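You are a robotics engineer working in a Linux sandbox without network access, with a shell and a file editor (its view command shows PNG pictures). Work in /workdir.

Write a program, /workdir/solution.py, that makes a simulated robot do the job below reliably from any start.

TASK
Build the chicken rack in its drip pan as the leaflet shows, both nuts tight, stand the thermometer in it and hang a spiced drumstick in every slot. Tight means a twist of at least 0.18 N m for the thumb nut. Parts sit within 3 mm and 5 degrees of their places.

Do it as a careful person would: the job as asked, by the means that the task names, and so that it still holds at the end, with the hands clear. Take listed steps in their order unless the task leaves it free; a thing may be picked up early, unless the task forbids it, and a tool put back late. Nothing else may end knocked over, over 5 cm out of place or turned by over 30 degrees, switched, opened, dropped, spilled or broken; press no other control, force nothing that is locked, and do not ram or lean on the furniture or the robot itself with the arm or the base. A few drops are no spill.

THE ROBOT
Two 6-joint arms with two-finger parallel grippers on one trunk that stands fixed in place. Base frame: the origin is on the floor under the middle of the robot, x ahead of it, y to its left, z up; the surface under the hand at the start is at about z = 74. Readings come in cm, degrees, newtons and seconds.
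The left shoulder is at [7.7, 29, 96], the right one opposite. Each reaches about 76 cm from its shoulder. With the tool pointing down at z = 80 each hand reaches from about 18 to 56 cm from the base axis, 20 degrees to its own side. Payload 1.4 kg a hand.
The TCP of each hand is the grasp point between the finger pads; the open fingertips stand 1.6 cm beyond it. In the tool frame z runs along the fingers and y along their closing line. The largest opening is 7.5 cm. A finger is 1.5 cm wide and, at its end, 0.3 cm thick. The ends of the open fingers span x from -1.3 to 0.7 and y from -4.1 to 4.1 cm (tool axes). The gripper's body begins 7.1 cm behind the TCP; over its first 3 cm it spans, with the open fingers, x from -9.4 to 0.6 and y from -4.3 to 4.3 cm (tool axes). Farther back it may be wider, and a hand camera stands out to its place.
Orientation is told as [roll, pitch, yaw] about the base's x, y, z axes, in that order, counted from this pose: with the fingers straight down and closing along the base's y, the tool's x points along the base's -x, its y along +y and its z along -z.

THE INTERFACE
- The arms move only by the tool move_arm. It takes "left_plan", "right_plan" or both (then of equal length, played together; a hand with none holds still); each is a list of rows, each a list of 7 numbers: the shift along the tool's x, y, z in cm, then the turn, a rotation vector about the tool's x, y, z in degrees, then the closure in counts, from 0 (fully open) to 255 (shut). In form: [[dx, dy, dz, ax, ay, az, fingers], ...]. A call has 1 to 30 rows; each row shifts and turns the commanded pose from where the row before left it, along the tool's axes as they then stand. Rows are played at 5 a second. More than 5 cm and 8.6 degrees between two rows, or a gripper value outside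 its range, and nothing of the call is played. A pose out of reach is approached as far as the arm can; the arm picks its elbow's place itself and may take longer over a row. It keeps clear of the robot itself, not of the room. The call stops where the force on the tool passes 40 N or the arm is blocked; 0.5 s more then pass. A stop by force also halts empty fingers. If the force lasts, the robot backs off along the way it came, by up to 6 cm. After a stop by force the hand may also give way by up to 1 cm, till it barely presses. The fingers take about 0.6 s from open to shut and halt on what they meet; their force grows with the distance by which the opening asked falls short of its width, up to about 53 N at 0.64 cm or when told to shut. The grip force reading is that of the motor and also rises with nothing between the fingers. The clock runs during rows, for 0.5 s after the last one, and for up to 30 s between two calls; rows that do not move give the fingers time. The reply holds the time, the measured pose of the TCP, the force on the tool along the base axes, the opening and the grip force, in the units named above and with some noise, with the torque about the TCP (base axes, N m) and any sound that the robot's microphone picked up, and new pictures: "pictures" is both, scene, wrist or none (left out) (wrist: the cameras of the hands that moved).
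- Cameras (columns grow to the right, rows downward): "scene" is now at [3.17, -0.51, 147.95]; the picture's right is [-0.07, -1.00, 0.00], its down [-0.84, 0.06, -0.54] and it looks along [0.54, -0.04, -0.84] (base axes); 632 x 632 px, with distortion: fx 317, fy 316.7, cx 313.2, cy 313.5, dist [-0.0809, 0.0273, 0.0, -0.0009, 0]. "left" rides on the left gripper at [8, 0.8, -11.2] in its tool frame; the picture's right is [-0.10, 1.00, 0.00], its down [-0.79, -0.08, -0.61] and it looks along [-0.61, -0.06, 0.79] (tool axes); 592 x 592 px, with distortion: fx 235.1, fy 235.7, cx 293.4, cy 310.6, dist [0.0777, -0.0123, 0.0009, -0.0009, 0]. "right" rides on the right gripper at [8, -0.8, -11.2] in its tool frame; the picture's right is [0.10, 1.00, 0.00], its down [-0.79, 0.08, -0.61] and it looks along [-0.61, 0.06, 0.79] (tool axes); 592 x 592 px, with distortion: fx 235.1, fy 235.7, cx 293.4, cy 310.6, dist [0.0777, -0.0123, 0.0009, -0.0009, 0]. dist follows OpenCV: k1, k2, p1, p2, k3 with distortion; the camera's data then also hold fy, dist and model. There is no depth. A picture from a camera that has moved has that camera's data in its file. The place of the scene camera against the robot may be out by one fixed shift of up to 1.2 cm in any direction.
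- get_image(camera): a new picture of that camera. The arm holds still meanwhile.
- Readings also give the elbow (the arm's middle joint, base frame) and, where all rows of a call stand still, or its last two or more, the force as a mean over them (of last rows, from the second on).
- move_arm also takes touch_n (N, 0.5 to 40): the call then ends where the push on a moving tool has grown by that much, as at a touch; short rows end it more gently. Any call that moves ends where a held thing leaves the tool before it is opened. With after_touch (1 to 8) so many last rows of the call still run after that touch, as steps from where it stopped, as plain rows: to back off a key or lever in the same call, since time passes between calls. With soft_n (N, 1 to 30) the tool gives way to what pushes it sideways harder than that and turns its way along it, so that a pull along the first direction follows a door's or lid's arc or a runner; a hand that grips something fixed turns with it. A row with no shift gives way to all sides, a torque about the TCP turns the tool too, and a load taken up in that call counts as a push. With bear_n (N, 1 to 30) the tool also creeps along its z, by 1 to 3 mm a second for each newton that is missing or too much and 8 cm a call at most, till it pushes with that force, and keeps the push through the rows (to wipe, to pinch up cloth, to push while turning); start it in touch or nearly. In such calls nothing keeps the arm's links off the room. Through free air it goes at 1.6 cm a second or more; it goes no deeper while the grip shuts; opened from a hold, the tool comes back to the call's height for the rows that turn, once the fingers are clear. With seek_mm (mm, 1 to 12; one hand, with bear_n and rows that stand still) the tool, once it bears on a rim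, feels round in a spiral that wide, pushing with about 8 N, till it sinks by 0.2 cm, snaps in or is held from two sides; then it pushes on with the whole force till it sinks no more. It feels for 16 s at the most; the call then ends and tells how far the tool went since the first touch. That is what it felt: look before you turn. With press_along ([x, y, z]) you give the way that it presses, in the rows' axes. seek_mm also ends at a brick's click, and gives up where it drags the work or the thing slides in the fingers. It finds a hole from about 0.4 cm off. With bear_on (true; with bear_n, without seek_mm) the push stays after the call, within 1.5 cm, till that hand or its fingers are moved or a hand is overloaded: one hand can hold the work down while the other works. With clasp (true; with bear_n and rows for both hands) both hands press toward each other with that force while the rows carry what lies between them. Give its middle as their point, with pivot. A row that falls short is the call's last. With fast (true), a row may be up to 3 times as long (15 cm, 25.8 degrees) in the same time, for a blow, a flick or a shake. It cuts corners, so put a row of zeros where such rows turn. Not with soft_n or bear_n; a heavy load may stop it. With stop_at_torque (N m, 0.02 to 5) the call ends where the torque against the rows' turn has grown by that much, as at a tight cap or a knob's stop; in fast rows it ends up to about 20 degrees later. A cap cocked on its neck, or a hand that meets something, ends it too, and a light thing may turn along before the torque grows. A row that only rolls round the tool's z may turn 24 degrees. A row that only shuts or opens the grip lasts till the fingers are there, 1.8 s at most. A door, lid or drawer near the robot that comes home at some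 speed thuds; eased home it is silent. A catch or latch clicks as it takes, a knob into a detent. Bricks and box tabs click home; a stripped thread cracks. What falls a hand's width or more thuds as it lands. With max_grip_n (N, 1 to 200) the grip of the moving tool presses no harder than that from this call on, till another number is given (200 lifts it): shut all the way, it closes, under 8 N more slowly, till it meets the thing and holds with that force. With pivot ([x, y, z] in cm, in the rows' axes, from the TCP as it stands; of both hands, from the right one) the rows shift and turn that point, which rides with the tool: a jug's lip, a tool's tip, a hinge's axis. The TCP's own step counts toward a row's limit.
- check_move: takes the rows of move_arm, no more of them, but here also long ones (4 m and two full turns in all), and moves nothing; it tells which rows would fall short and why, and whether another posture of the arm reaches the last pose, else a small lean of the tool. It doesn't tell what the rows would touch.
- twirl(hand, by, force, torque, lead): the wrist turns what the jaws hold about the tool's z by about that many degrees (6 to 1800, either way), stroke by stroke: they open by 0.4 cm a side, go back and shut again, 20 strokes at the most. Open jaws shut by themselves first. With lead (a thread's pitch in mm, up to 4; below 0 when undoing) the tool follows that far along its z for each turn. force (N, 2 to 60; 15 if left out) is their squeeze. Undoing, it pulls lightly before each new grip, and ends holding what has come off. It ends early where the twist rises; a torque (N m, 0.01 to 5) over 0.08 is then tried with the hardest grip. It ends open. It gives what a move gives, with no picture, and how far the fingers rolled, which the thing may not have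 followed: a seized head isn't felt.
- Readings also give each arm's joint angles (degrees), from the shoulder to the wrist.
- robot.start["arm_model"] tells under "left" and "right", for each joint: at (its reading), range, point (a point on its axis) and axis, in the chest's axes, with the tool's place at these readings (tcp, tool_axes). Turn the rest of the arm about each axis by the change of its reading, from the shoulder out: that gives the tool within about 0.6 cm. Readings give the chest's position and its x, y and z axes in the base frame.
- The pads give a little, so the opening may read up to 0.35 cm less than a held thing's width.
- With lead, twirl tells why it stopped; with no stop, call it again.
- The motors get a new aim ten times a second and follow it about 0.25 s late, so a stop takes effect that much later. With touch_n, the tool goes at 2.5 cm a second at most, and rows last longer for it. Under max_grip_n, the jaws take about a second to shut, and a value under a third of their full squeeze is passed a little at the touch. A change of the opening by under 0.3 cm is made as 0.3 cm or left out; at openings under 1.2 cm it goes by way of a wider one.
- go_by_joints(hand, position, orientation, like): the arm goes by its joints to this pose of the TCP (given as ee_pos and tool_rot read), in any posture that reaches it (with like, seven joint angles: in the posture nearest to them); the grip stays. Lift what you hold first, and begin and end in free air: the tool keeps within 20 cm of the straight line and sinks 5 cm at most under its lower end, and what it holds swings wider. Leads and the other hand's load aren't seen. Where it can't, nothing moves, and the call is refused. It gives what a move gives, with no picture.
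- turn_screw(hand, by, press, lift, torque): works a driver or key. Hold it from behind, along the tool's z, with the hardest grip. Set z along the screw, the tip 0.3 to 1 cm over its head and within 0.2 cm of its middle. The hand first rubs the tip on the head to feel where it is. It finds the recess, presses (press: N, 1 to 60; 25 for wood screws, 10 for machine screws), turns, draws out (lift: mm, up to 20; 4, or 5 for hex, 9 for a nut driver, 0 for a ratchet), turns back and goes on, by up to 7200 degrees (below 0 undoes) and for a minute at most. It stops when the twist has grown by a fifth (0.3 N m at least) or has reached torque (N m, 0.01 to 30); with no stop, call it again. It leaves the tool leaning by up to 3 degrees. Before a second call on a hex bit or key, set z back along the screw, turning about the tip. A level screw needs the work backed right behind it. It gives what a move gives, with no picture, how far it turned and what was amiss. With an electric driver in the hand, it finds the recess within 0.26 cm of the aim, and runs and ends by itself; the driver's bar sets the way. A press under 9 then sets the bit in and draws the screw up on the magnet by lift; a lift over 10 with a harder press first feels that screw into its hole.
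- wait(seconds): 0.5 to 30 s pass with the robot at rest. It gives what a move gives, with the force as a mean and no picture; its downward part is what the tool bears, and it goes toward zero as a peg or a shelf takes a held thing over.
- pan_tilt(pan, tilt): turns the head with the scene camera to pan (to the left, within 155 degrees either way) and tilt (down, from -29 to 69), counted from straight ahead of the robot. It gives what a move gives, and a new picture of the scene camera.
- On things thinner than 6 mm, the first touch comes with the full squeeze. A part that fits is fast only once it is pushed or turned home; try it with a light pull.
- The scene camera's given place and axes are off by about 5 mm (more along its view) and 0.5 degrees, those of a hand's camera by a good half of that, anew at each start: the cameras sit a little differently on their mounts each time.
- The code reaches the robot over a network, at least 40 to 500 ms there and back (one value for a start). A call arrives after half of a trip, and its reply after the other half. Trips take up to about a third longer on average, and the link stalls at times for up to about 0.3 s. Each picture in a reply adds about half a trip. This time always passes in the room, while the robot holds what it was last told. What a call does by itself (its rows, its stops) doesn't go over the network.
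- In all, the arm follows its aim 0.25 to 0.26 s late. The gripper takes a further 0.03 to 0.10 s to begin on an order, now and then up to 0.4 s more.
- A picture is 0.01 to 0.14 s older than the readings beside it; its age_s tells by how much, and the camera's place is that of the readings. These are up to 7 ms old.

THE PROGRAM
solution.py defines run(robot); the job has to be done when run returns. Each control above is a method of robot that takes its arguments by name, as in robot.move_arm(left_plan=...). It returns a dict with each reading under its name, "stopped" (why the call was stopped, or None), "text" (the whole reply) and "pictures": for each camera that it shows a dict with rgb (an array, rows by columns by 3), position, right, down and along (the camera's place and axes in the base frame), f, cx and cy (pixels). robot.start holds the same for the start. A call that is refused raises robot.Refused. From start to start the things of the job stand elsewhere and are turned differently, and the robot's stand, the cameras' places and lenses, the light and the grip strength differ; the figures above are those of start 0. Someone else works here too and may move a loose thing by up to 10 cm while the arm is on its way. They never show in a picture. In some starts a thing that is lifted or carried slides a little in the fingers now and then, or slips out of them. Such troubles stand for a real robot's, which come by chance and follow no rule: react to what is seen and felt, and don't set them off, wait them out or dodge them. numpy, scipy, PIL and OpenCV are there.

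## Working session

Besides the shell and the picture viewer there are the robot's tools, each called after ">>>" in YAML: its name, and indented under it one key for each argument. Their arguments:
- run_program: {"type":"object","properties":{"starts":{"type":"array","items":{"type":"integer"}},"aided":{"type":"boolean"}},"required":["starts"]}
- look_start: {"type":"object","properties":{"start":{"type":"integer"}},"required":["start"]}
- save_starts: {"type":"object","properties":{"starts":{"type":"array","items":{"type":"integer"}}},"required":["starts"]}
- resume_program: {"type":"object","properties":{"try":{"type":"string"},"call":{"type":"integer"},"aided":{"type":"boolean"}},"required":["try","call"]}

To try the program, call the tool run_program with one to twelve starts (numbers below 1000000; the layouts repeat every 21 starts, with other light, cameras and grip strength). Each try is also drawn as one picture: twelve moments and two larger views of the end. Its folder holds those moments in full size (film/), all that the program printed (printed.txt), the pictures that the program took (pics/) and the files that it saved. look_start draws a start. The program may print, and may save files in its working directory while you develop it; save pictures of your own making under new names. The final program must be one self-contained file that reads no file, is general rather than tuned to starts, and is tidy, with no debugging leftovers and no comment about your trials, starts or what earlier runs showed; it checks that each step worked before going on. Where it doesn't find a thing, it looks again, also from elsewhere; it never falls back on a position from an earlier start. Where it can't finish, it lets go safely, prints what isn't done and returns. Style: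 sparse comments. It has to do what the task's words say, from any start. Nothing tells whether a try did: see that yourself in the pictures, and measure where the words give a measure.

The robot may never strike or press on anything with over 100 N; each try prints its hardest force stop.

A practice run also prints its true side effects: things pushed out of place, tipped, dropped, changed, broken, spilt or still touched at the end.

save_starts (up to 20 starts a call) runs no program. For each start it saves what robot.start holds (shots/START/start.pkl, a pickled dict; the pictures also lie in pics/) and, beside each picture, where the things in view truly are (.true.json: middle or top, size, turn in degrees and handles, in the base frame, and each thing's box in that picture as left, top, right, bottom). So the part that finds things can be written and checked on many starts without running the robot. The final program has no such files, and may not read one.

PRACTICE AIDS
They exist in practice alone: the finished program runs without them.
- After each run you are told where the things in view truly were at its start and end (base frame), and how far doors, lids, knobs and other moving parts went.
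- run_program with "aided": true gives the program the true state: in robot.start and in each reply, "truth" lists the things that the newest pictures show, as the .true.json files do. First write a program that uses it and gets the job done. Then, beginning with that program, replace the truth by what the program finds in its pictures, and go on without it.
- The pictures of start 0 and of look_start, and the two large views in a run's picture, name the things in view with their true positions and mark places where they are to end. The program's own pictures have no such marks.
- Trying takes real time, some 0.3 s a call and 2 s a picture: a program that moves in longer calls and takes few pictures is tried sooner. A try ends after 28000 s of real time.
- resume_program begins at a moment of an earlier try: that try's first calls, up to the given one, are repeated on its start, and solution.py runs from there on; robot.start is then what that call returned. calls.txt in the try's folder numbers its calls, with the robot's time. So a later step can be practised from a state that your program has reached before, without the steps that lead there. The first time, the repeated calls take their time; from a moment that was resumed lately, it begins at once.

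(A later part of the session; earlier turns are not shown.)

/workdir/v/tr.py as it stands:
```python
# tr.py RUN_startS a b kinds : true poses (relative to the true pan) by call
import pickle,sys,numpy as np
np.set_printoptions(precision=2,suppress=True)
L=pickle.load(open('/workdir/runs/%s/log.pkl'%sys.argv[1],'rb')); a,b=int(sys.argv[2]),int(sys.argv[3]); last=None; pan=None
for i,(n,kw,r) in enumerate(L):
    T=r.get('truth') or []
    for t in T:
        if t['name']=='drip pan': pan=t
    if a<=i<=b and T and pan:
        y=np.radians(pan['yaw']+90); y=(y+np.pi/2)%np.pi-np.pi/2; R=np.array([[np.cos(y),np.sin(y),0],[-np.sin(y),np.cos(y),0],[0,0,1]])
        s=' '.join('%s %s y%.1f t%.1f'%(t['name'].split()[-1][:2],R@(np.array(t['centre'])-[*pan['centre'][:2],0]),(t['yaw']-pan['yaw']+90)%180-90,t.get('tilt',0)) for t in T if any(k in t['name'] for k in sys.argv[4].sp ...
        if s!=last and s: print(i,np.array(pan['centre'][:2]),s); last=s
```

>>> run_program:
  starts: [142,153,114,157,170,174,149,88,163,171,107,186]
  aided: true

```text
start 142: the program ran to its end; ended at 612 s after 296 calls; force stops 0; side effects: none; picture: runs/047_start142/film.png
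truly, at the start (base frame, cm): drip pan middle [41.0, -3.7, 75.0], turned -86.0 degrees; rack upright middle [25.5, -42.8, 82.2], turned -102.0 degrees; rack upright middle [38.4, -37.4, 82.2], turned -109.0 degrees; cross brace middle [34.4, 45.0, 74.6], turned 102.0 degrees; slotted rail middle [40.0, 32.2, 75.0], turned 99.0 degrees; oven thermometer middle [63.0, -42.9, 75.8], turned 61.0 degrees; spiced drumstick middle [26.0, 14.3, 76.5], turned -180.0 degrees; spiced drumstick middle [33.0, 14.3, 76.5], turned -180.0 degrees; spiced drumstick middle [40.0, 14.3, 76.5], turned -180.0 degrees; spiced drumstick middle [47.0, 14.3, 76.5], turned -180.0 degrees; spiced drumstick middle [54.0, 14.3, 76.5], turned -180.0 degrees; spiced drumstick middle [25.7, -22.8, 76.5], turned -1.0 degrees; spiced drumstick middle [32.7, -22.9, 76.5], turned -1.0 degrees; spiced drumstick middle [39.7, -23.0, 76.5], turned -1.0 degrees; spiced drumstick middle [46.7, -23.1, 76.5], turned -1.0 degrees; spiced drumstick middle [53.7, -23.1, 76.5], turned -1.0 degrees
truly, at the end (base frame, cm): drip pan middle [40.9, -3.7, 75.0], turned -86.0 degrees; rack upright middle [27.5, -4.7, 82.6], turned -86.0 degrees; rack upright middle [54.4, -2.8, 82.6], turned -86.0 degrees; cross brace middle [41.0, -3.7, 76.2], turned 94.0 degrees; slotted rail middle [40.0, 32.2, 75.0], turned 99.0 degrees; oven thermometer middle [63.0, -42.9, 75.8], turned 61.0 degrees; spiced drumstick middle [26.0, 14.3, 76.5], turned -180.0 degrees; spiced drumstick middle [33.0, 14.3, 76.5], turned -180.0 degrees; spiced drumstick middle [40.0, 14.3, 76.5], turned -180.0 degrees; spiced drumstick middle [47.0, 14.3, 76.5], turned -180.0 degrees; spiced drumstick middle [54.0, 14.3, 76.5], turned -180.0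 degrees; spiced drumstick middle [25.7, -22.8, 76.5], turned -1.0 degrees; spiced drumstick middle [32.7, -22.9, 76.5], turned -1.0 degrees; spiced drumstick middle [39.7, -23.0, 76.5], turned -1.0 degrees; spiced drumstick middle [46.7, -23.1, 76.5], turned -1.0 degrees; spiced drumstick middle [53.7, -23.1, 76.5], turned -1.0 degrees
ok 1 z0.0 t0; ok 1 z0.0 t0; ok 1 z0.0 t0; ok 1 z0.0 t0; open: 0

start 153: the program ran to its end; ended at 602 s after 295 calls; force stops 0; side effects: none; picture: runs/047_start153/film.png
truly, at the start (base frame, cm): drip pan middle [43.4, -1.7, 75.0], turned -82.0 degrees; rack upright middle [33.7, -42.7, 82.2], turned -86.0 degrees; rack upright middle [41.5, -38.2, 82.2], turned -68.0 degrees; cross brace middle [50.2, 43.3, 74.6], turned 97.0 degrees; slotted rail middle [44.9, 33.7, 75.0], turned -86.0 degrees; oven thermometer middle [57.1, -52.3, 75.8], turned -41.0 degrees; spiced drumstick middle [31.2, 17.5, 76.5], turned -179.0 degrees; spiced drumstick middle [38.2, 17.6, 76.5], turned -179.0 degrees; spiced drumstick middle [45.2, 17.7, 76.5], turned -179.0 degrees; spiced drumstick middle [52.2, 17.8, 76.5], turned -179.0 degrees; spiced drumstick middle [59.2, 17.9, 76.5], turned -179.0 degrees; spiced drumstick middle [31.8, -22.0, 76.5], turned 1.0 degrees; spiced drumstick middle [38.8, -21.9, 76.5], turned 1.0 degrees; spiced drumstick middle [45.8, -21.7, 76.5], turned 1.0 degrees; spiced drumstick middle [52.8, -21.6, 76.5], turned 1.0 degrees; spiced drumstick middle [59.8, -21.4, 76.5], turned 1.0 degrees
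truly, at the end (base frame, cm): drip pan middle [43.4, -1.7, 75.0], turned -82.0 degrees; rack upright middle [30.1, -3.4, 82.6], turned 98.0 degrees; rack upright middle [56.8, 0.1, 82.6], turned -82.0 degrees; cross brace middle [43.5, -1.7, 76.2], turned 98.0 degrees; slotted rail middle [44.9, 33.7, 75.0], turned -86.0 degrees; oven thermometer middle [57.1, -52.3, 75.8], turned -41.0 degrees; spiced drumstick middle [31.2, 17.5, 76.5], turned -179.0 degrees; spiced drumstick middle [38.2, 17.6, 76.5], turned -179.0 degrees; spiced drumstick middle [45.2, 17.7, 76.5], turned -179.0 degrees; spiced drumstick middle [52.2, 17.8, 76.5], turned -179.0 degrees; spiced drumstick middle [59.2, 17.9, 76.5], turned -179.0 degrees; spiced drumstick middle [31.8, -22.0, 76.5], turned 1.0 degrees; spiced drumstick middle [38.8, -21.9, 76.5], turned 1.0 degrees; spiced drumstick middle [45.8, -21.7, 76.5], turned 1.0 degrees; spiced drumstick middle [52.8, -21.6, 76.5], turned 1.0 degrees; spiced drumstick middle [59.8, -21.4, 76.5], turned 1.0 degrees
ok 1 z0.0 t0; ok 1 z0.0 t0; ok 1 z0.0 t0; ok 1 z0.0 t0; open: 0

start 114: the program ran to its end; ended at 737 s after 352 calls; force stops 0; side effects: none; picture: runs/047_start114/film.png
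truly, at the start (base frame, cm): drip pan middle [54.0, -5.2, 75.0], turned -91.0 degrees; rack upright middle [43.6, -42.5, 82.2], turned -102.0 degrees; rack upright middle [51.6, -43.8, 82.2], turned -66.0 degrees; cross brace middle [55.3, 40.6, 74.6], turned 83.0 degrees; slotted rail middle [56.1, 29.7, 75.0], turned -85.0 degrees; oven thermometer middle [76.5, -47.3, 75.8], turned 105.0 degrees; spiced drumstick middle [41.5, 14.6, 76.5], turned 180.0 degrees; spiced drumstick middle [48.5, 14.6, 76.5], turned 180.0 degrees; spiced drumstick middle [55.5, 14.6, 76.5], turned 180.0 degrees; spiced drumstick middle [62.5, 14.5, 76.5], turned 180.0 degrees; spiced drumstick middle [69.5, 14.5, 76.5], turned 180.0 degrees; spiced drumstick middle [40.3, -25.1, 76.5], turned -1.0 degrees; spiced drumstick middle [47.3, -25.3, 76.5], turned -1.0 degrees; spiced drumstick middle [54.3, -25.4, 76.5], turned -1.0 degrees; spiced drumstick middle [61.3, -25.6, 76.5], turned -1.0 degrees; spiced drumstick middle [68.3, -25.7, 76.5], turned -1.0 degrees
truly, at the end (base frame, cm): drip pan middle [46.1, -4.8, 75.0], turned -91.0 degrees; rack upright middle [59.6, -5.0, 82.6], turned -91.0 degrees; rack upright middle [32.7, -4.6, 82.6], turned -91.0 degrees; cross brace middle [46.1, -4.8, 76.2], turned 89.0 degrees; slotted rail middle [56.1, 29.7, 75.0], turned -85.0 degrees; oven thermometer middle [76.5, -47.3, 75.8], turned 105.0 degrees; spiced drumstick middle [41.5, 14.6, 76.5], turned 180.0 degrees; spiced drumstick middle [48.5, 14.6, 76.5], turned 180.0 degrees; spiced drumstick middle [55.5, 14.6, 76.5], turned 180.0 degrees; spiced drumstick middle [62.5, 14.5, 76.5], turned 180.0 degrees; spiced drumstick middle [69.5, 14.5, 76.5], turned 180.0 degrees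; spiced drumstick middle [40.3, -25.1, 76.5], turned -1.0 degrees; spiced drumstick middle [47.3, -25.3, 76.5], turned -1.0 degrees; spiced drumstick middle [54.3, -25.4, 76.5], turned -1.0 degrees; spiced drumstick middle [61.3, -25.6, 76.5], turned -1.0 degrees; spiced drumstick middle [68.3, -25.7, 76.5], turned -1.0 degrees
ok 1 z0.0 t0; ok 1 z0.0 t0; ok 1 z0.0 t0; ok 1 z0.0 t0; open: 0

start 157: the program ran to its end; ended at 672 s after 321 calls; force stops 0; side effects: none; picture: runs/047_start157/film.png
truly, at the start (base frame, cm): drip pan middle [56.2, -2.6, 75.0], turned -86.0 degrees; rack upright middle [43.1, -46.0, 82.2], turned -79.0 degrees; rack upright middle [57.2, -46.1, 82.2], turned -81.0 degrees; cross brace middle [51.0, 46.0, 74.6], turned -98.0 degrees; slotted rail middle [54.0, 35.0, 75.0], turned -94.0 degrees; oven thermometer middle [75.2, -35.5, 75.8], turned 24.0 degrees; spiced drumstick middle [42.1, 18.8, 76.5], turned 178.0 degrees; spiced drumstick middle [49.1, 18.6, 76.5], turned 178.0 degrees; spiced drumstick middle [56.1, 18.4, 76.5], turned 178.0 degrees; spiced drumstick middle [63.1, 18.2, 76.5], turned 178.0 degrees; spiced drumstick middle [70.1, 18.1, 76.5], turned 178.0 degrees; spiced drumstick middle [40.9, -22.0, 76.5], turned 0.0 degrees; spiced drumstick middle [47.9, -22.0, 76.5], turned 0.0 degrees; spiced drumstick middle [54.9, -22.0, 76.5], turned 0.0 degrees; spiced drumstick middle [61.9, -22.0, 76.5], turned 0.0 degrees; spiced drumstick middle [68.9, -22.0, 76.5], turned 0.0 degrees
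truly, at the end (base frame, cm): drip pan middle [46.2, -1.8, 75.0], turned -87.0 degrees; rack upright middle [59.6, -1.0, 82.6], turned -87.0 degrees; rack upright middle [32.8, -2.7, 82.6], turned 93.0 degrees; cross brace middle [46.3, -1.9, 76.2], turned -86.0 degrees; slotted rail middle [54.0, 35.0, 75.0], turned -94.0 degrees; oven thermometer middle [75.2, -35.5, 75.8], turned 24.0 degrees; spiced drumstick middle [42.1, 18.8, 76.5], turned 178.0 degrees; spiced drumstick middle [49.1, 18.6, 76.5], turned 178.0 degrees; spiced drumstick middle [56.1, 18.4, 76.5], turned 178.0 degrees; spiced drumstick middle [63.1, 18.2, 76.5], turned 178.0 degrees; spiced drumstick middle [70.1, 18.1, 76.5], turned 178.0 degrees; spiced drumstick middle [40.9, -22.0, 76.5], turned 0.0 degrees; spiced drumstick middle [47.9, -22.0, 76.5], turned 0.0 degrees; spiced drumstick middle [54.9, -22.0, 76.5], turned 0.0 degrees; spiced drumstick middle [61.9, -22.0, 76.5], turned 0.0 degrees; spiced drumstick middle [68.9, -22.0, 76.5], turned 0.0 degrees
ok 1 z0.0 t0; ok 1 z0.0 t0; ok 1 z0.0 t0; ok 1 z0.0 t0; open: 0

start 170: the program ran to its end; ended at 574 s after 297 calls; force stops 0; side effects: none; picture: runs/047_start170/film.png
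truly, at the start (base frame, cm): drip pan middle [38.6, -5.4, 75.0], turned -92.0 degrees; rack upright middle [27.5, -38.2, 82.2], turned -77.0 degrees; rack upright middle [36.4, -46.1, 82.2], turned -78.0 degrees; cross brace middle [34.5, 45.5, 74.6], turned 106.0 degrees; slotted rail middle [39.2, 32.8, 75.0], turned -89.0 degrees; oven thermometer middle [44.4, -35.5, 75.8], turned 157.0 degrees; spiced drumstick middle [24.1, 17.1, 76.5], turned 178.0 degrees; spiced drumstick middle [31.1, 16.9, 76.5], turned 178.0 degrees; spiced drumstick middle [38.1, 16.7, 76.5], turned 178.0 degrees; spiced drumstick middle [45.1, 16.5, 76.5], turned 178.0 degrees; spiced drumstick middle [52.1, 16.2, 76.5], turned 178.0 degrees; spiced drumstick middle [26.5, -22.7, 76.5], turned 0.0 degrees; spiced drumstick middle [33.5, -22.7, 76.5], turned 0.0 degrees; spiced drumstick middle [40.5, -22.7, 76.5], turned 0.0 degrees; spiced drumstick middle [47.5, -22.7, 76.5], turned 0.0 degrees; spiced drumstick middle [54.5, -22.7, 76.5], turned 0.0 degrees
truly, at the end (base frame, cm): drip pan middle [38.6, -5.5, 75.0], turned -92.0 degrees; rack upright middle [25.2, -5.0, 82.6], turned -92.0 degrees; rack upright middle [52.0, -5.9, 82.6], turned -92.0 degrees; cross brace middle [38.6, -5.5, 76.2], turned 88.0 degrees; slotted rail middle [39.2, 32.8, 75.0], turned -89.0 degrees; oven thermometer middle [44.4, -35.5, 75.8], turned 157.0 degrees; spiced drumstick middle [24.1, 17.1, 76.5], turned 178.0 degrees; spiced drumstick middle [31.1, 16.9, 76.5], turned 178.0 degrees; spiced drumstick middle [38.1, 16.7, 76.5], turned 178.0 degrees; spiced drumstick middle [45.1, 16.5, 76.5], turned 178.0 degrees; spiced drumstick middle [52.1, 16.2, 76.5], turned 178.0 degrees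; spiced drumstick middle [26.5, -22.7, 76.5], turned 0.0 degrees; spiced drumstick middle [33.5, -22.7, 76.5], turned 0.0 degrees; spiced drumstick middle [40.5, -22.7, 76.5], turned 0.0 degrees; spiced drumstick middle [47.5, -22.7, 76.5], turned 0.0 degrees; spiced drumstick middle [54.5, -22.7, 76.5], turned 0.0 degrees
ok 1 z0.0 t0; ok 1 z0.0 t0; ok 1 z0.0 t0; ok 1 z0.0 t0; open: 0

start 174: the program ran to its end; ended at 763 s after 373 calls; force stops 0; side effects: none; picture: runs/047_start174/film.png
truly, at the start (base frame, cm): drip pan middle [43.4, -1.7, 75.0], turned -82.0 degrees; rack upright middle [33.7, -42.7, 82.2], turned -86.0 degrees; rack upright middle [41.5, -38.2, 82.2], turned -68.0 degrees; cross brace middle [50.2, 43.3, 74.6], turned 97.0 degrees; slotted rail middle [44.9, 33.7, 75.0], turned -86.0 degrees; oven thermometer middle [57.1, -52.3, 75.8], turned -41.0 degrees; spiced drumstick middle [31.2, 17.5, 76.5], turned -179.0 degrees; spiced drumstick middle [38.2, 17.6, 76.5], turned -179.0 degrees; spiced drumstick middle [45.2, 17.7, 76.5], turned -179.0 degrees; spiced drumstick middle [52.2, 17.8, 76.5], turned -179.0 degrees; spiced drumstick middle [59.2, 17.9, 76.5], turned -179.0 degrees; spiced drumstick middle [31.8, -22.0, 76.5], turned 1.0 degrees; spiced drumstick middle [38.8, -21.9, 76.5], turned 1.0 degrees; spiced drumstick middle [45.8, -21.7, 76.5], turned 1.0 degrees; spiced drumstick middle [52.8, -21.6, 76.5], turned 1.0 degrees; spiced drumstick middle [59.8, -21.4, 76.5], turned 1.0 degrees
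truly, at the end (base frame, cm): drip pan middle [43.4, -1.7, 75.0], turned -82.0 degrees; rack upright middle [30.1, -3.5, 82.6], turned 98.0 degrees; rack upright middle [56.7, 0.1, 82.6], turned -82.0 degrees; cross brace middle [43.5, -1.7, 76.2], turned 70.0 degrees; slotted rail middle [44.9, 33.7, 75.0], turned -86.0 degrees; oven thermometer middle [57.1, -52.3, 75.8], turned -41.0 degrees; spiced drumstick middle [31.2, 17.5, 76.5], turned -179.0 degrees; spiced drumstick middle [38.2, 17.6, 76.5], turned -179.0 degrees; spiced drumstick middle [45.2, 17.7, 76.5], turned -179.0 degrees; spiced drumstick middle [52.2, 17.8, 76.5], turned -179.0 degrees; spiced drumstick middle [59.2, 17.9, 76.5], turned -179.0 degrees; spiced drumstick middle [31.8, -22.0, 76.5], turned 1.0 degrees; spiced drumstick middle [38.8, -21.9, 76.5], turned 1.0 degrees; spiced drumstick middle [45.8, -21.7, 76.5], turned 1.0 degrees; spiced drumstick middle [52.8, -21.6, 76.5], turned 1.0 degrees; spiced drumstick middle [59.8, -21.4, 76.5], turned 1.0 degrees
Trouble with the brace: stopped in row 10 (left hand): the held thing left the tool; the commanded pose is now the measured one.
ok 1 z0.0 t90; ok 1 z0.0 t90; ok 1 z0.0 t90; ok 1 z0.0 t90; open: 0

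start 149: the program ran to its end; ended at 688 s after 335 calls; force stops 0; side effects: none; picture: runs/047_start149/film.png
truly, at the start (base frame, cm): drip pan middle [38.6, -5.4, 75.0], turned -92.0 degrees; rack upright middle [27.5, -38.2, 82.2], turned -77.0 degrees; rack upright middle [36.4, -46.1, 82.2], turned -78.0 degrees; cross brace middle [34.5, 45.5, 74.6], turned 106.0 degrees; slotted rail middle [39.2, 32.8, 75.0], turned -89.0 degrees; oven thermometer middle [44.4, -35.5, 75.8], turned 157.0 degrees; spiced drumstick middle [24.1, 17.1, 76.5], turned 178.0 degrees; spiced drumstick middle [31.1, 16.9, 76.5], turned 178.0 degrees; spiced drumstick middle [38.1, 16.7, 76.5], turned 178.0 degrees; spiced drumstick middle [45.1, 16.5, 76.5], turned 178.0 degrees; spiced drumstick middle [52.1, 16.2, 76.5], turned 178.0 degrees; spiced drumstick middle [26.5, -22.7, 76.5], turned 0.0 degrees; spiced drumstick middle [33.5, -22.7, 76.5], turned 0.0 degrees; spiced drumstick middle [40.5, -22.7, 76.5], turned 0.0 degrees; spiced drumstick middle [47.5, -22.7, 76.5], turned 0.0 degrees; spiced drumstick middle [54.5, -22.7, 76.5], turned 0.0 degrees
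truly, at the end (base frame, cm): drip pan middle [38.6, -5.5, 75.0], turned -92.0 degrees; rack upright middle [25.1, -5.0, 82.6], turned -92.0 degrees; rack upright middle [52.0, -5.9, 82.6], turned -92.0 degrees; cross brace middle [38.5, -5.5, 76.2], turned 88.0 degrees; slotted rail middle [39.2, 32.8, 75.0], turned -89.0 degrees; oven thermometer middle [44.4, -35.5, 75.8], turned 157.0 degrees; spiced drumstick middle [24.1, 17.1, 76.5], turned 178.0 degrees; spiced drumstick middle [31.1, 16.9, 76.5], turned 178.0 degrees; spiced drumstick middle [38.1, 16.7, 76.5], turned 178.0 degrees; spiced drumstick middle [45.1, 16.5, 76.5], turned 178.0 degrees; spiced drumstick middle [52.1, 16.2, 76.5], turned 178.0 degrees; spiced drumstick middle [26.5, -22.7, 76.5], turned 0.0 degrees; spiced drumstick middle [33.5, -22.7, 76.5], turned 0.0 degrees; spiced drumstick middle [40.5, -22.7, 76.5], turned 0.0 degrees; spiced drumstick middle [47.5, -22.7, 76.5], turned 0.0 degrees; spiced drumstick middle [54.5, -22.7, 76.5], turned 0.0 degrees
ok 1 z0.0 t0; ok 1 z0.0 t0; ok 1 z0.0 t0; ok 1 z0.0 t0; open: 0

start 88: the program ran to its end; ended at 2211 s after 782 calls; force stops 0; side effects: cr post0 on the floor; picture: runs/047_start88/film.png
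truly, at the start (base frame, cm): drip pan middle [36.1, -5.2, 75.0], turned -80.0 degrees; rack upright middle [22.7, -44.5, 82.2], turned -84.0 degrees; rack upright middle [30.7, -46.0, 82.2], turned -102.0 degrees; cross brace middle [34.9, 41.1, 74.6], turned -91.0 degrees; slotted rail middle [37.6, 29.2, 75.0], turned -87.0 degrees; oven thermometer middle [55.2, -49.7, 75.8], turned -49.0 degrees; spiced drumstick middle [20.0, 14.9, 76.5], turned 179.0 degrees; spiced drumstick middle [27.0, 14.8, 76.5], turned 179.0 degrees; spiced drumstick middle [34.0, 14.6, 76.5], turned 179.0 degrees; spiced drumstick middle [41.0, 14.5, 76.5], turned 179.0 degrees; spiced drumstick middle [48.0, 14.4, 76.5], turned 179.0 degrees; spiced drumstick middle [22.4, -25.7, 76.5], turned -2.0 degrees; spiced drumstick middle [29.4, -25.9, 76.5], turned -2.0 degrees; spiced drumstick middle [36.4, -26.2, 76.5], turned -2.0 degrees; spiced drumstick middle [43.4, -26.5, 76.5], turned -2.0 degrees; spiced drumstick middle [50.4, -26.7, 76.5], turned -2.0 degrees
truly, at the end (base frame, cm): drip pan middle [36.2, -5.3, 75.0], turned -81.0 degrees; rack upright middle [46.0, -31.5, 1.3], turned -65.0 degrees; rack upright middle [43.8, -40.3, 75.3], turned 83.0 degrees; cross brace middle [34.9, 41.1, 74.6], turned -91.0 degrees; slotted rail middle [37.6, 29.2, 75.0], turned -87.0 degrees; oven thermometer middle [55.2, -49.7, 75.8], turned -49.0 degrees; spiced drumstick middle [20.0, 14.9, 76.5], turned 179.0 degrees; spiced drumstick middle [27.0, 14.8, 76.5], turned 179.0 degrees; spiced drumstick middle [34.0, 14.6, 76.5], turned 179.0 degrees; spiced drumstick middle [41.0, 14.5, 76.5], turned 179.0 degrees; spiced drumstick middle [48.0, 14.4, 76.5], turned 179.0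 degrees; spiced drumstick middle [22.4, -25.7, 76.5], turned -2.0 degrees; spiced drumstick middle [29.0, -25.7, 76.5], turned -6.0 degrees; spiced drumstick middle [38.1, -25.8, 76.6], turned 5.0 degrees; spiced drumstick middle [43.3, -26.5, 76.5], turned -2.0 degrees; spiced drumstick middle [50.3, -26.7, 76.5], turned -2.0 degrees
Trouble with the far upright: stopped in row 6 (right hand): the held thing left the tool; the commanded pose is now the measured one.
Trouble with the far upright: stopped in row 8 (right hand): the held thing left the tool; the commanded pose is now the measured one.
Trouble with the far upright: the upright cannot be found.
Trouble with the far upright: the upright cannot be found.
Trouble with the far upright: stopped in row 9 (right hand): the held thing left the tool; the commanded pose is now the measured one.
Trouble with the far upright: no grip on the upright leads to its place.
Trouble with the far upright: the upright is not where it was.
open: 3

start 163: the program ran to its end; ended at 600 s after 305 calls; force stops 0; side effects: none; picture: runs/047_start163/film.png
truly, at the start (base frame, cm): drip pan middle [41.0, -3.7, 75.0], turned -86.0 degrees; rack upright middle [25.5, -42.8, 82.2], turned -102.0 degrees; rack upright middle [38.4, -37.4, 82.2], turned -109.0 degrees; cross brace middle [34.4, 45.0, 74.6], turned 102.0 degrees; slotted rail middle [40.0, 32.2, 75.0], turned 99.0 degrees; oven thermometer middle [63.0, -42.9, 75.8], turned 61.0 degrees; spiced drumstick middle [26.0, 14.3, 76.5], turned -180.0 degrees; spiced drumstick middle [33.0, 14.3, 76.5], turned -180.0 degrees; spiced drumstick middle [40.0, 14.3, 76.5], turned -180.0 degrees; spiced drumstick middle [47.0, 14.3, 76.5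], turned -180.0 degrees; spiced drumstick middle [54.0, 14.3, 76.5], turned -180.0 degrees; spiced drumstick middle [25.7, -22.8, 76.5], turned -1.0 degrees; spiced drumstick middle [32.7, -22.9, 76.5], turned -1.0 degrees; spiced drumstick middle [39.7, -23.0, 76.5], turned -1.0 degrees; spiced drumstick middle [46.7, -23.1, 76.5], turned -1.0 degrees; spiced drumstick middle [53.7, -23.1, 76.5], turned -1.0 degrees
truly, at the end (base frame, cm): drip pan middle [41.0, -3.7, 75.0], turned -86.0 degrees; rack upright middle [27.6, -4.7, 82.6], turned -86.0 degrees; rack upright middle [54.4, -2.8, 82.6], turned -86.0 degrees; cross brace middle [41.0, -3.7, 76.2], turned 94.0 degrees; slotted rail middle [40.0, 32.2, 75.0], turned 99.0 degrees; oven thermometer middle [63.0, -42.9, 75.8], turned 61.0 degrees; spiced drumstick middle [26.0, 14.3, 76.5], turned -180.0 degrees; spiced drumstick middle [33.0, 14.3, 76.5], turned -180.0 degrees; spiced drumstick middle [40.0, 14.3, 76.5], turned -180.0 degrees; spiced drumstick middle [47.0, 14.3, 76.5], turned -180.0 degrees; spiced drumstick middle [54.0, 14.3, 76.5], turned -180.0 degrees; spiced drumstick middle [25.7, -22.8, 76.5], turned -1.0 degrees; spiced drumstick middle [32.7, -22.9, 76.5], turned -1.0 degrees; spiced drumstick middle [39.7, -23.0, 76.5], turned -1.0 degrees; spiced drumstick middle [46.7, -23.1, 76.5], turned -1.0 degrees; spiced drumstick middle [53.7, -23.1, 76.5], turned -1.0 degrees
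ok 1 z0.0 t0; ok 1 z0.0 t0; ok 1 z0.0 t0; ok 1 z0.0 t0; open: 0

start 171: the program ran to its end; ended at 640 s after 314 calls; force stops 0; side effects: none; picture: runs/047_start171/film.png
truly, at the start (base frame, cm): drip pan middle [44.9, -10.4, 75.0], turned 87.0 degrees; rack upright middle [33.7, -47.5, 82.2], turned -79.0 degrees; rack upright middle [40.3, -46.7, 82.2], turned -92.0 degrees; cross brace middle [49.4, 39.4, 74.6], turned -87.0 degrees; slotted rail middle [43.9, 29.3, 75.0], turned -93.0 degrees; oven thermometer middle [27.2, -47.7, 75.8], turned 6.0 degrees; spiced drumstick middle [32.9, 14.6, 76.5], turned 176.0 degrees; spiced drumstick middle [39.9, 14.1, 76.5], turned 176.0 degrees; spiced drumstick middle [46.9, 13.7, 76.5], turned 176.0 degrees; spiced drumstick middle [53.9, 13.2, 76.5], turned 176.0 degrees; spiced drumstick middle [60.9, 12.8, 76.5], turned 176.0 degrees; spiced drumstick middle [31.8, -28.9, 76.5], turned -5.0 degrees; spiced drumstick middle [38.7, -29.5, 76.5], turned -5.0 degrees; spiced drumstick middle [45.7, -30.2, 76.5], turned -5.0 degrees; spiced drumstick middle [52.7, -30.8, 76.5], turned -5.0 degrees; spiced drumstick middle [59.6, -31.4, 76.5], turned -5.0 degrees
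truly, at the end (base frame, cm): drip pan middle [44.8, -10.4, 75.0], turned 87.0 degrees; rack upright middle [58.3, -11.2, 82.6], turned -93.0 degrees; rack upright middle [31.4, -9.6, 82.6], turned 87.0 degrees; cross brace middle [44.9, -10.5, 76.2], turned -93.0 degrees; slotted rail middle [43.9, 29.3, 75.0], turned -93.0 degrees; oven thermometer middle [27.2, -47.7, 75.8], turned 6.0 degrees; spiced drumstick middle [32.9, 14.6, 76.5], turned 176.0 degrees; spiced drumstick middle [39.9, 14.1, 76.5], turned 176.0 degrees; spiced drumstick middle [46.9, 13.7, 76.5], turned 176.0 degrees; spiced drumstick middle [53.9, 13.2, 76.5], turned 176.0 degrees; spiced drumstick middle [60.9, 12.8, 76.5], turned 176.0 degrees; spiced drumstick middle [31.8, -28.9, 76.5], turned -5.0 degrees; spiced drumstick middle [38.7, -29.5, 76.5], turned -5.0 degrees; spiced drumstick middle [45.7, -30.2, 76.5], turned -5.0 degrees; spiced drumstick middle [52.7, -30.8, 76.5], turned -5.0 degrees; spiced drumstick middle [59.6, -31.4, 76.5], turned -5.0 degrees
ok 1 z0.0 t0; ok 1 z0.0 t0; ok 1 z0.0 t0; ok 1 z0.0 t0; open: 0

start 107: the program ran to its end; ended at 729 s after 382 calls; force stops 0; side effects: none; picture: runs/047_start107/film.png
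truly, at the start (base frame, cm): drip pan middle [38.6, -5.4, 75.0], turned -92.0 degrees; rack upright middle [27.5, -38.2, 82.2], turned -77.0 degrees; rack upright middle [36.4, -46.1, 82.2], turned -78.0 degrees; cross brace middle [34.5, 45.5, 74.6], turned 106.0 degrees; slotted rail middle [39.2, 32.8, 75.0], turned -89.0 degrees; oven thermometer middle [44.4, -35.5, 75.8], turned 157.0 degrees; spiced drumstick middle [24.1, 17.1, 76.5], turned 178.0 degrees; spiced drumstick middle [31.1, 16.9, 76.5], turned 178.0 degrees; spiced drumstick middle [38.1, 16.7, 76.5], turned 178.0 degrees; spiced drumstick middle [45.1, 16.5, 76.5], turned 178.0 degrees; spiced drumstick middle [52.1, 16.2, 76.5], turned 178.0 degrees; spiced drumstick middle [26.5, -22.7, 76.5], turned 0.0 degrees; spiced drumstick middle [33.5, -22.7, 76.5], turned 0.0 degrees; spiced drumstick middle [40.5, -22.7, 76.5], turned 0.0 degrees; spiced drumstick middle [47.5, -22.7, 76.5], turned 0.0 degrees; spiced drumstick middle [54.5, -22.7, 76.5], turned 0.0 degrees
truly, at the end (base frame, cm): drip pan middle [38.6, -5.5, 75.0], turned -92.0 degrees; rack upright middle [25.1, -5.1, 82.6], turned -92.0 degrees; rack upright middle [52.0, -5.9, 82.6], turned -92.0 degrees; cross brace middle [38.5, -5.5, 76.2], turned 88.0 degrees; slotted rail middle [39.2, 32.8, 75.0], turned -89.0 degrees; oven thermometer middle [44.4, -35.5, 75.8], turned 157.0 degrees; spiced drumstick middle [24.1, 17.1, 76.5], turned 178.0 degrees; spiced drumstick middle [31.1, 16.9, 76.5], turned 178.0 degrees; spiced drumstick middle [38.1, 16.7, 76.5], turned 178.0 degrees; spiced drumstick middle [45.1, 16.5, 76.5], turned 178.0 degrees; spiced drumstick middle [52.1, 16.2, 76.5], turned 178.0 degrees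; spiced drumstick middle [26.5, -22.7, 76.5], turned 0.0 degrees; spiced drumstick middle [33.5, -22.7, 76.5], turned 0.0 degrees; spiced drumstick middle [40.5, -22.7, 76.5], turned 0.0 degrees; spiced drumstick middle [47.5, -22.7, 76.5], turned 0.0 degrees; spiced drumstick middle [54.5, -22.7, 76.5], turned 0.0 degrees
ok 1 z0.0 t0; ok 0 z0.0 t0; Trouble with the brace: the brace is not where it was.
ok 1 z0.0 t0; ok 1 z0.0 t0; ok 1 z0.0 t0; open: 0

start 186: the program ran to its end; ended at 3412 s after 1590 calls; force stops 0; side effects: none; picture: runs/047_start186/film.png
truly, at the start (base frame, cm): drip pan middle [37.3, -1.6, 75.0], turned -89.0 degrees; rack upright middle [25.3, -45.1, 82.2], turned -70.0 degrees; rack upright middle [43.4, -42.5, 82.2], turned -77.0 degrees; cross brace middle [44.3, 45.6, 74.6], turned -91.0 degrees; slotted rail middle [46.4, 34.6, 75.0], turned -93.0 degrees; oven thermometer middle [63.8, -45.3, 75.8], turned 141.0 degrees; spiced drumstick middle [24.4, 19.3, 76.5], turned 177.0 degrees; spiced drumstick middle [31.4, 19.0, 76.5], turned 177.0 degrees; spiced drumstick middle [38.4, 18.6, 76.5], turned 177.0 degrees; spiced drumstick middle [45.4, 18.3, 76.5], turned 177.0 degrees; spiced drumstick middle [52.4, 18.0, 76.5], turned 177.0 degrees; spiced drumstick middle [26.5, -26.1, 76.5], turned 1.0 degrees; spiced drumstick middle [33.5, -26.0, 76.5], turned 1.0 degrees; spiced drumstick middle [40.5, -25.9, 76.5], turned 1.0 degrees; spiced drumstick middle [47.5, -25.7, 76.5], turned 1.0 degrees; spiced drumstick middle [54.5, -25.6, 76.5], turned 1.0 degrees
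truly, at the end (base frame, cm): drip pan middle [37.5, 0.1, 75.0], turned -92.0 degrees; rack upright middle [24.1, 0.6, 82.6], turned -92.0 degrees; rack upright middle [50.9, -0.5, 82.6], turned -92.0 degrees; cross brace middle [37.5, 0.0, 76.2], turned 88.0 degrees; slotted rail middle [46.4, 34.6, 75.0], turned -93.0 degrees; oven thermometer middle [63.8, -45.3, 75.8], turned 141.0 degrees; spiced drumstick middle [24.4, 19.3, 76.5], turned 177.0 degrees; spiced drumstick middle [31.4, 19.0, 76.5], turned 177.0 degrees; spiced drumstick middle [38.4, 18.6, 76.5], turned 177.0 degrees; spiced drumstick middle [45.4, 18.3, 76.5], turned 177.0 degrees; spiced drumstick middle [52.4, 18.0, 76.5], turned 177.0 degrees; spiced drumstick middle [26.5, -26.1, 76.5], turned 1.0 degrees; spiced drumstick middle [33.5, -26.0, 76.5], turned 1.0 degrees; spiced drumstick middle [40.5, -25.9, 76.5], turned 1.0 degrees; spiced drumstick middle [47.5, -25.8, 76.5], turned 1.0 degrees; spiced drumstick middle [54.6, -25.7, 76.5], turned 1.0 degrees
ok 1 z0.0 t0; ok 1 z0.0 t0; ok 1 z0.0 t0; ok 0 z0.9 t4; Trouble with the brace: the brace does not sit right.
Trouble with the brace: the upright has left its place.
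Trouble with the far upright: stopped in row 9 (right hand): the held thing left the tool; the commanded pose is now the measured one.
Trouble with the far upright: stopped in row 8 (right hand): the held thing left the tool; the commanded pose is now the measured one.
Trouble with the far upright: the upright did not go in.
Trouble with the far upright: that is beyond the reach of the right arm.
Trouble with the far upright: the upright did not go in.
Trouble with the far upright: that is beyond the reach of the right arm.
ok 0 z-1.2 t0; Trouble with the brace: the brace is not where it was.
Trouble with the brace: the fingers missed the brace.
Trouble with the brace: the fingers missed the brace.
Trouble with the brace: the brace drags the pan along.
ok 1 z0.0 t0; open: 0
```

```bash
cd /workdir; v/lg 047_start88 20 330 200 | grep -v "^ *[0-9]* see [lrs]* [0-9. ]*$" | head -90; python v/tr.py 047_start88 20 200 upright | sed 's/  */ /g' | cut -c1-160 | head -50
```

```text
 20 see r 0.06 d
 22 see r 0.20 d9
 22 find block 3s 0.49(45,-47) 0.04(42,-58)
 22 find thermometer 6s 0.60(55,-50) 0.35(81,-56) 0.33(50,-51)
 22 find nut 2s 0.76(64,-37) 0.46(17,-41) 0.29(35,9) 0.25(48,-24)
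 22 STEP the far upright 54.0 37.8
 22 PLAN upright 0s right w 4.0 5.6 at [30. -46. 89.] q [-37. -5. 131. 32. 80. -23.] to [49. -3. 89.] q [34. 41. 69. 48. 100. 22.] cost 0.5 0.6 1.6
 26 see r 0.40 | up 0.89 0.10/0.0 [-0.23 -0. -0.01]
 28 see r 0.07 | up 0.91 0.00/0.0 [-0.22 -0. -0.01]
 30 see r 0.06 | up 0.88 0.01/0.0 [-0.21 -0.01 -0.01]
 32 jaws (0, 200) 3.97 59.4
 34 see r 0.08 | up 0.92 0.03/0.2 [-0.2 0.06 0.02]
 37 TEXT ['stopped in row 6 (right hand): the held thing left the tool; the commanded pose is now the measured one']
 37 TROUBLE stopped in row 6 (right hand): the held thing left the tool; the commanded pose is now the measured one ['fit_upright2406', 'bring2189', 'travel1568', 'follow1559', 'play1513', 'call1488']
 43 see r 0.11 | pa 0.99 0.05/0.1 | up 0.31 0.08/0.4
 49 see r 0.14 d97999
 53 see r 0.11 d99999
 57 see r 0.06 d9999
 61 see s d9999999996
 61 find upright 13s 0.28(51,7) 0.28(57,8) 0.23(58,-2) 0.23(57,3)
 64 see l 0.09 | up 0.18 0.00/0.0
 68 see r 0.06 | up 0.31 0.00/0.0
 70 see r 0.09 | up 0.13 0.00/0.0
 76 see l 0.13 d99999
 80 see l 0.18 d999998
 84 see l 0.14 d999
 88 see s d9999999996
 88 find upright 8s 0.22(42,-6) 0.20(40,-4) 0.16(34,7) 0.14(37,-10)
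 90 see r 0.12 d499999997
 94 see r 0.13 d999
 98 see r 0.12 d9899989
 100 see s d9999999996
 100 find upright 7s 0.25(61,-24) 0.17(73,-24) 0.17(69,-24) 0.16(60,-26)
 103 see l 0.15 d9999994
 105 see l 0.04 d99999990
 108 see l 0.07 d99999
 111 see s d9999999996
 111 find upright 11s 0.27(42,-6) 0.21(19,-13) 0.20(20,-3) 0.17(21,-16)
 113 see r 0.09 d99999994
 115 see r 0.03 d999999994
 117 see r 0.07 d99993
 119 see s d9999999996
 119 find upright 8s 0.22(42,-6) 0.13(24,-29) 0.13(32,-20) 0.12(22,-16)
 121 see l 0.06 d99
 124 see l 0.06 d99999
 128 see l 0.10 d999
 130 see s d9999999996
 130 find upright 10s 0.17(43,52) 0.10(36,45) 0.09(51,23) 0.09(51,42)
 132 see l 0.12 d99999
 134 see l 0.05 d99
 138 see l 0.05 d9996896996
 140 see s d9999999996
 140 find upright 7s 0.33(15,12) 0.32(16,18) 0.31(15,27) 0.28(16,22)
 142 see l 0.02 | up 0.24 0.00/0.0
 144 see l 0.12 | up 0.16 0.00/0.0
 146 see l 0.04 | up 0.19 0.00/0.0
 149 see r 0.03 d9
 151 see r 0.11 d9
 154 see r 0.14 d999995
 157 see s d9999999996
 157 find upright 10s 0.24(79,-58) 0.17(50,-63) 0.13(33,-34) 0.12(55,-62)
 159 see r 0.08 d9999
 163 see r 0.06 d68999983
 167 see r 0.11 d9999
 169 see s d9999999996
 169 find upright 7s 0.37(10,-44) 0.17(8,-45) 0.16(12,-43) 0.12(30,-62)
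 171 see r 0.07 | up 0.17 0.00/0.0
 171 TROUBLE the upright cannot be found ['<lambda>2813', 'recover2231', 'seek1947']
 171 STEP the far upright 506.6 430.7
 171 PLAN upright 0s right w 4.0 5.6 at [22. -45. 89.] q [-51. -18. 140. 45. 71. -54.] to [49. -4. 90.] q [34. 41. 69. 48. 99. 23.] cost 1.5 1.6 3.6
 175 see r 0.11 | up 0.91 0.01/0.0 [-0.18 0.09 -0.05]
 177 see r 0.02 | up 0.91 0.01/0.0 [-0.18 0.09 -0.04]
 179 see r 0.01 | up 0.93 0.01/0.0 [-0.17 0.09 -0.04]
 180 jaws (0, 200) 3.97 59.0
 182 see r 0.02 | up 0.90 0.04/0.2 [-0.09 0.11 -0.14]
 183 TEXT ['stopped in row 8 (right hand): the held thing left the tool; the commanded pose is now the measured one']
 183 TROUBLE stopped in row 8 (right hand): the held thing left the tool; the commanded pose is now the measured one ['fit_upright2406', 'bring2189', 'travel1568', 'follow1559', 'play1513', 'call1488'
 190 see r 0.12 d999
 193 see r 0.04 d87999983
 197 see r 0.09 d9
 199 see s d9999999996
 199 find upright 16s 0.28(20,-42) 0.22(20,-44) 0.18(23,-40) 0.18(23,-39)
 201 see r 0.06 | up 0.11 0.00/0.0
 203 see r 0.05 | up 0.19 0.00/0.0
 205 see r 0.04 | up 0.18 0.00/0.0
 208 see r 0.08 d9999
 211 see r 0.13 d
 215 see r 0.02 d99985
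 217 see s d9999999996
 217 find upright 7s 0.36(17,-44) 0.31(8,-51) 0.24(21,-42) 0.17(17,-44)
20 [36.1 -5.2] up [-20.02 -36.38 82.2 ] y-4.0 t0.0 up [-12.4 -39.24 82.2 ] y-22.0 t0.0
32 [36.1 -5.2] up [-20.02 -36.38 82.2 ] y-4.0 t0.0 up [-12.42 -39.34 82.2 ] y-23.0 t0.0
33 [36.1 -5.2] up [-20.02 -36.38 82.2 ] y-4.0 t0.0 up [-12.6 -39.21 85.6 ] y-23.0 t0.0
35 [36.1 -5.2] up [-20.02 -36.38 82.2 ] y-4.0 t0.0 up [ 2.55 -34.47 99.3 ] y-26.0 t13.0
36 [36.1 -5.2] up [-20.02 -36.38 82.2 ] y-4.0 t0.0 up [ 9.02 -0.68 94.4 ] y0.0 t0.0
37 [36.2 -5.3] up [-19.47 -36.61 82.2 ] y-3.0 t0.0 up [-1.52 -5.13 76.5 ] y28.0 t85.0
180 [36.2 -5.3] up [-19.45 -36.51 82.2 ] y-3.0 t0.0 up [-1.52 -5.13 76.5 ] y28.0 t85.0
181 [36.2 -5.3] up [-19.43 -36.41 85.7 ] y-3.0 t0.0 up [-1.52 -5.13 76.5 ] y28.0 t85.0
183 [36.2 -5.3] up [-28.81 -34.21 74.5 ] y-68.0 t123.0 up [-1.52 -5.13 76.5 ] y28.0 t85.0
```

View /workdir/runs/047_start88/film.png

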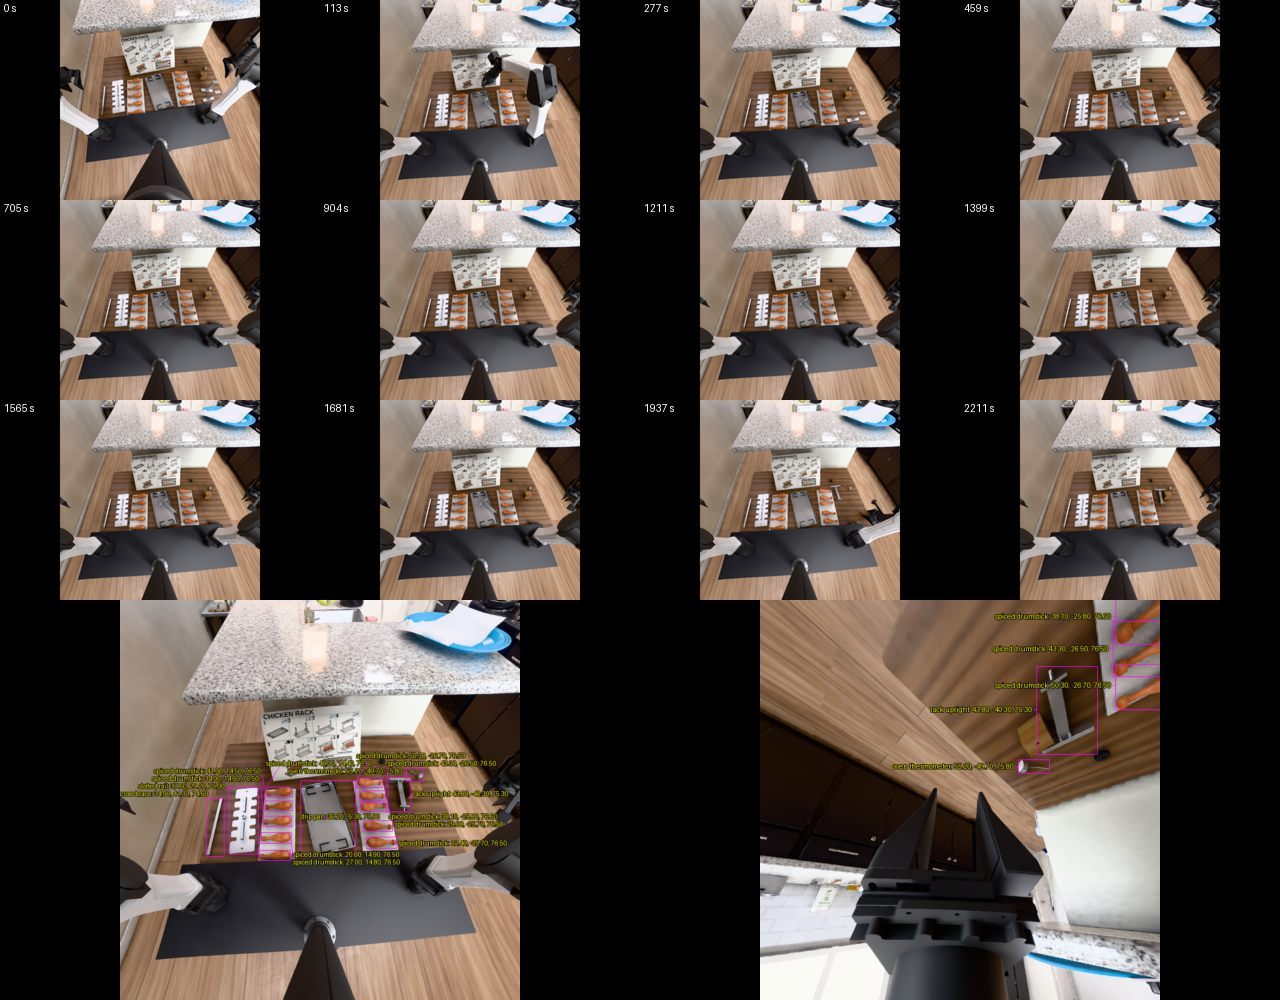

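```bash
cd /workdir && for f in runs/0[234]*/dbg.txt; do awk -v f=$f '/STEP/{s=$4" "$5} /PLAN|DETOUR/{p=$3" "$5" w"$7} /TROUBLE.*left the tool/{print f, $1, p}' $f; done | sed 's/runs.//;s/.dbg.txt//' | tr '\n' ';' | fold -w 220; echo; grep -h "PLAN upright" runs/0[34]*/dbg.txt | awk '{print $7}' | sort | uniq -c; cat src/i_grasp.py | head -75
```

```text
027_start13 392 nut right w2.85;027_start13 418 nut right w2.85;027_start13 440 nut right w2.85;027_start14 45 upright left w2.2;027_start15 311 nut right w2.85;027_start15 341 nut right w2.85;027_start15 363 nut right w
2.85;027_start15 401 nut right w2.85;027_start16 401 nut right w2.85;027_start16 454 nut right w2.85;027_start17 243 rail left w0.8;027_start17 481 nut right w2.85;027_start17 547 nut right w2.85;027_start19 523 nut righ
t w2.85;027_start19 561 nut right w2.85;029_start2 606 thermometer right w3.6;029_start5 155 brace left w1.2;030_start25 132 brace left w1.2;033_start31 122 brace left w1.2;033_start9 836 drumstick right w1.25;034_start1
8 106 brace left w1.2;035_start72 118 brace left w1.2;035_start72 233 rail left w0.8;035_start72 668 block right w5.0;036_start85 952 drumstick left w2.25;036_start88 101 brace left w1.2;037_start105 124 brace left w1.2;
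039_start151 171 rail left w0.8;039_start152 575 thermometer right w3.6;039_start163 108 brace left w1.2;045_start107 35 upright right w4.0;045_start153 33 upright right w4.0;045_start88 104 brace left w1.2;046_start88 2
15 brace left w1.2;047_start174 119 brace left w1.2;047_start186 419 block right w5.0;047_start186 549 block right w5.0;047_start88 37 upright right w4.0;047_start88 183 upright right w4.0;047_start88 589 upright right w
4.0;
      1 1.0
     90 2.2
    151 4.0

# ---------------------------------------------------------------- choosing grips

BACK = 4.5
Grip = collections.namedtuple('Grip', 'pose width cost')
Reach = collections.namedtuple('Reach', 'cost spin away opening')


def fan(point, closing, width, depths, cost, step=8):
    """Grips on one point from all sides; a depth says how far beyond the TCP that point lies."""
    first = -X if closing[2] else -Z
    for a in range(0, 360, step):
        z = turn(a * closing) @ first
        for y in (closing, -closing) if point[0] or point[1] else (closing,):
            for k, depth in enumerate(depths):
                yield Grip(pose(np.array(point) - depth * z, np.c_[np.cross(y, z), y, z]), width, cost + 0.4 * k)


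GRIPS = {kind: [grip for line in lines for grip in fan(*line)] for kind, lines in {
    'pan': [((15.75, 0, 1.5), X, 0.3, [1.1], 0)] + [((x, 7.75, 1.5), Y, 0.3, [1.1], 1) for x in (-9, 0, 9)],
    'upright': [((0, 0, 14.6), Y, 4.0, [0.5], 0.5), ((0, 0, 14.6), X, 2.2, [0.5], 0.5),
                ((0, 0, 11.5), Y, 2.2, [0.5], 0), ((0, 0, 11.5), X, 1.0, [0.5], 0), ((0, 0, 6), Y, 2.2, [0.7], 0)],
    'brace': [((x, 0, 0.1), Y, 1.2, [1.1, 1.3], x / 3) for x in (0, 3, 6, 9)],
    'rail': [((x, 0, 1.2), Y, 0.8, [0.9, 1.2], x / 2 - 1.5) for x in (3, 5.5, 8)]
    + [((0, 0, 1.4), Y, 2.0, [0.8, 1.1], 1)],
    'nut': [((0, 0, 1.2), Y, 2.85, [0.8, 1.1], 0, 4)],
    'thermometer': [((0, 0, 3.55), Y, 3.6, [0.8], 0), ((1.1, 0, 3.55), Z, 1.2, [1.1], 2)]
    + [((0, 0, z), Y, 0.34, [1.0], 2 - z / 3) for z in (1.5, -1, -3)],
    'drumstick': [((0, 0, KNOB), Y, 2.25, [0.8], 0), ((0, 0, SHANK), Y, 1.25, [0.9], 2)],
    'block': [((0, 0, 4), closing, 5.0, [0.7], 0) for closing in (X, Y, -X, -Y)],
}.items()}


def spins(kind, T):
    """The turns that make no difference to a thing."""
    if kind == 'block':
        return [pose()]
    if kind in ROUND:
        level = heading(T[2, :2])
        return [pose(R=Rz(level + a)) for a in range(0, 360, 12)]
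    return [pose(R=Rz(a) @ Rx(b)) for a in (0, 180) for b in ((0, 90, 180, 270) if kind == 'brace' else (0,))]


def strain(q):
    """A cost for postures near the joints' ends, where nothing is left for corrections."""
    tight = np.maximum(1 - spare(q) / [10, 10, 20, 10, 25, 15], 0)
    return 3 * (tight ** 2).sum(-1) + ramp(q[..., 2], STRETCHED + 4, STRETCHED - 6)


def reaches(arm, thing, way, slack, grips):
    """For each of the grips with which the arm can lead the thing along a way and let go, how best to do it."""
    if not grips:
        return {}
    T, carried = way[-1], np.array(way[:-1]) @ inv(way[-1])
    names, grips, turns = list(grips), list(grips.values()), np.array(spins(thing.kind, T))
    which = np.array(list(itertools.product(range(len(grips)), range(len(turns)))))
    tools = T @ turns[which[:, 1]] @ np.array([g.pose for g in grips])[which[:, 0]]
    keep = np.flatnonzero(tools[:, 2, 2] < 0.2)
    keep = np.repeat(keep[spare(arm.solve(tools[keep])).min(1) > 0], 3)
    which, tools = which[keep], tools[keep]
    back, across = -tools[:, :3, 2], tools[:, :3, 1]
    share = np.resize([0.5, 0, 1], len(keep))[:, None]
    away = unit((1 - share) * back + share * unit(Z - across[:, 2:] * across + 0.1 * back))
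    stations = np.repeat(tools[:, None], 3 + len(carried), 1)
    stations[:, :3, :3, 3] += away[:, None] * [[0], [BACK / 2], [BACK]]
    stations[:, 3:] = carried @ stations[:, 3:]
    Q = arm.solve(stations)
    widths, best = np.array([g.width for g in grips])[which[:, 0]], {}
    for width in np.unique(widths):
        rows = np.flatnonzero((widths == width) & (spare(Q).min((1, 2)) > 0))
        balls, room = gripper_shape(round(width + slack, 1)).balls, np.full(len(rows), 2.5)
        for k in range(Q.shape[1]):
            if len(rows):
                free = arm.clearance(Q[rows, k], width + slack, [thing], apart=0, enough=2.5) - 0.6 * (k == 2)
                if k < 3:
```

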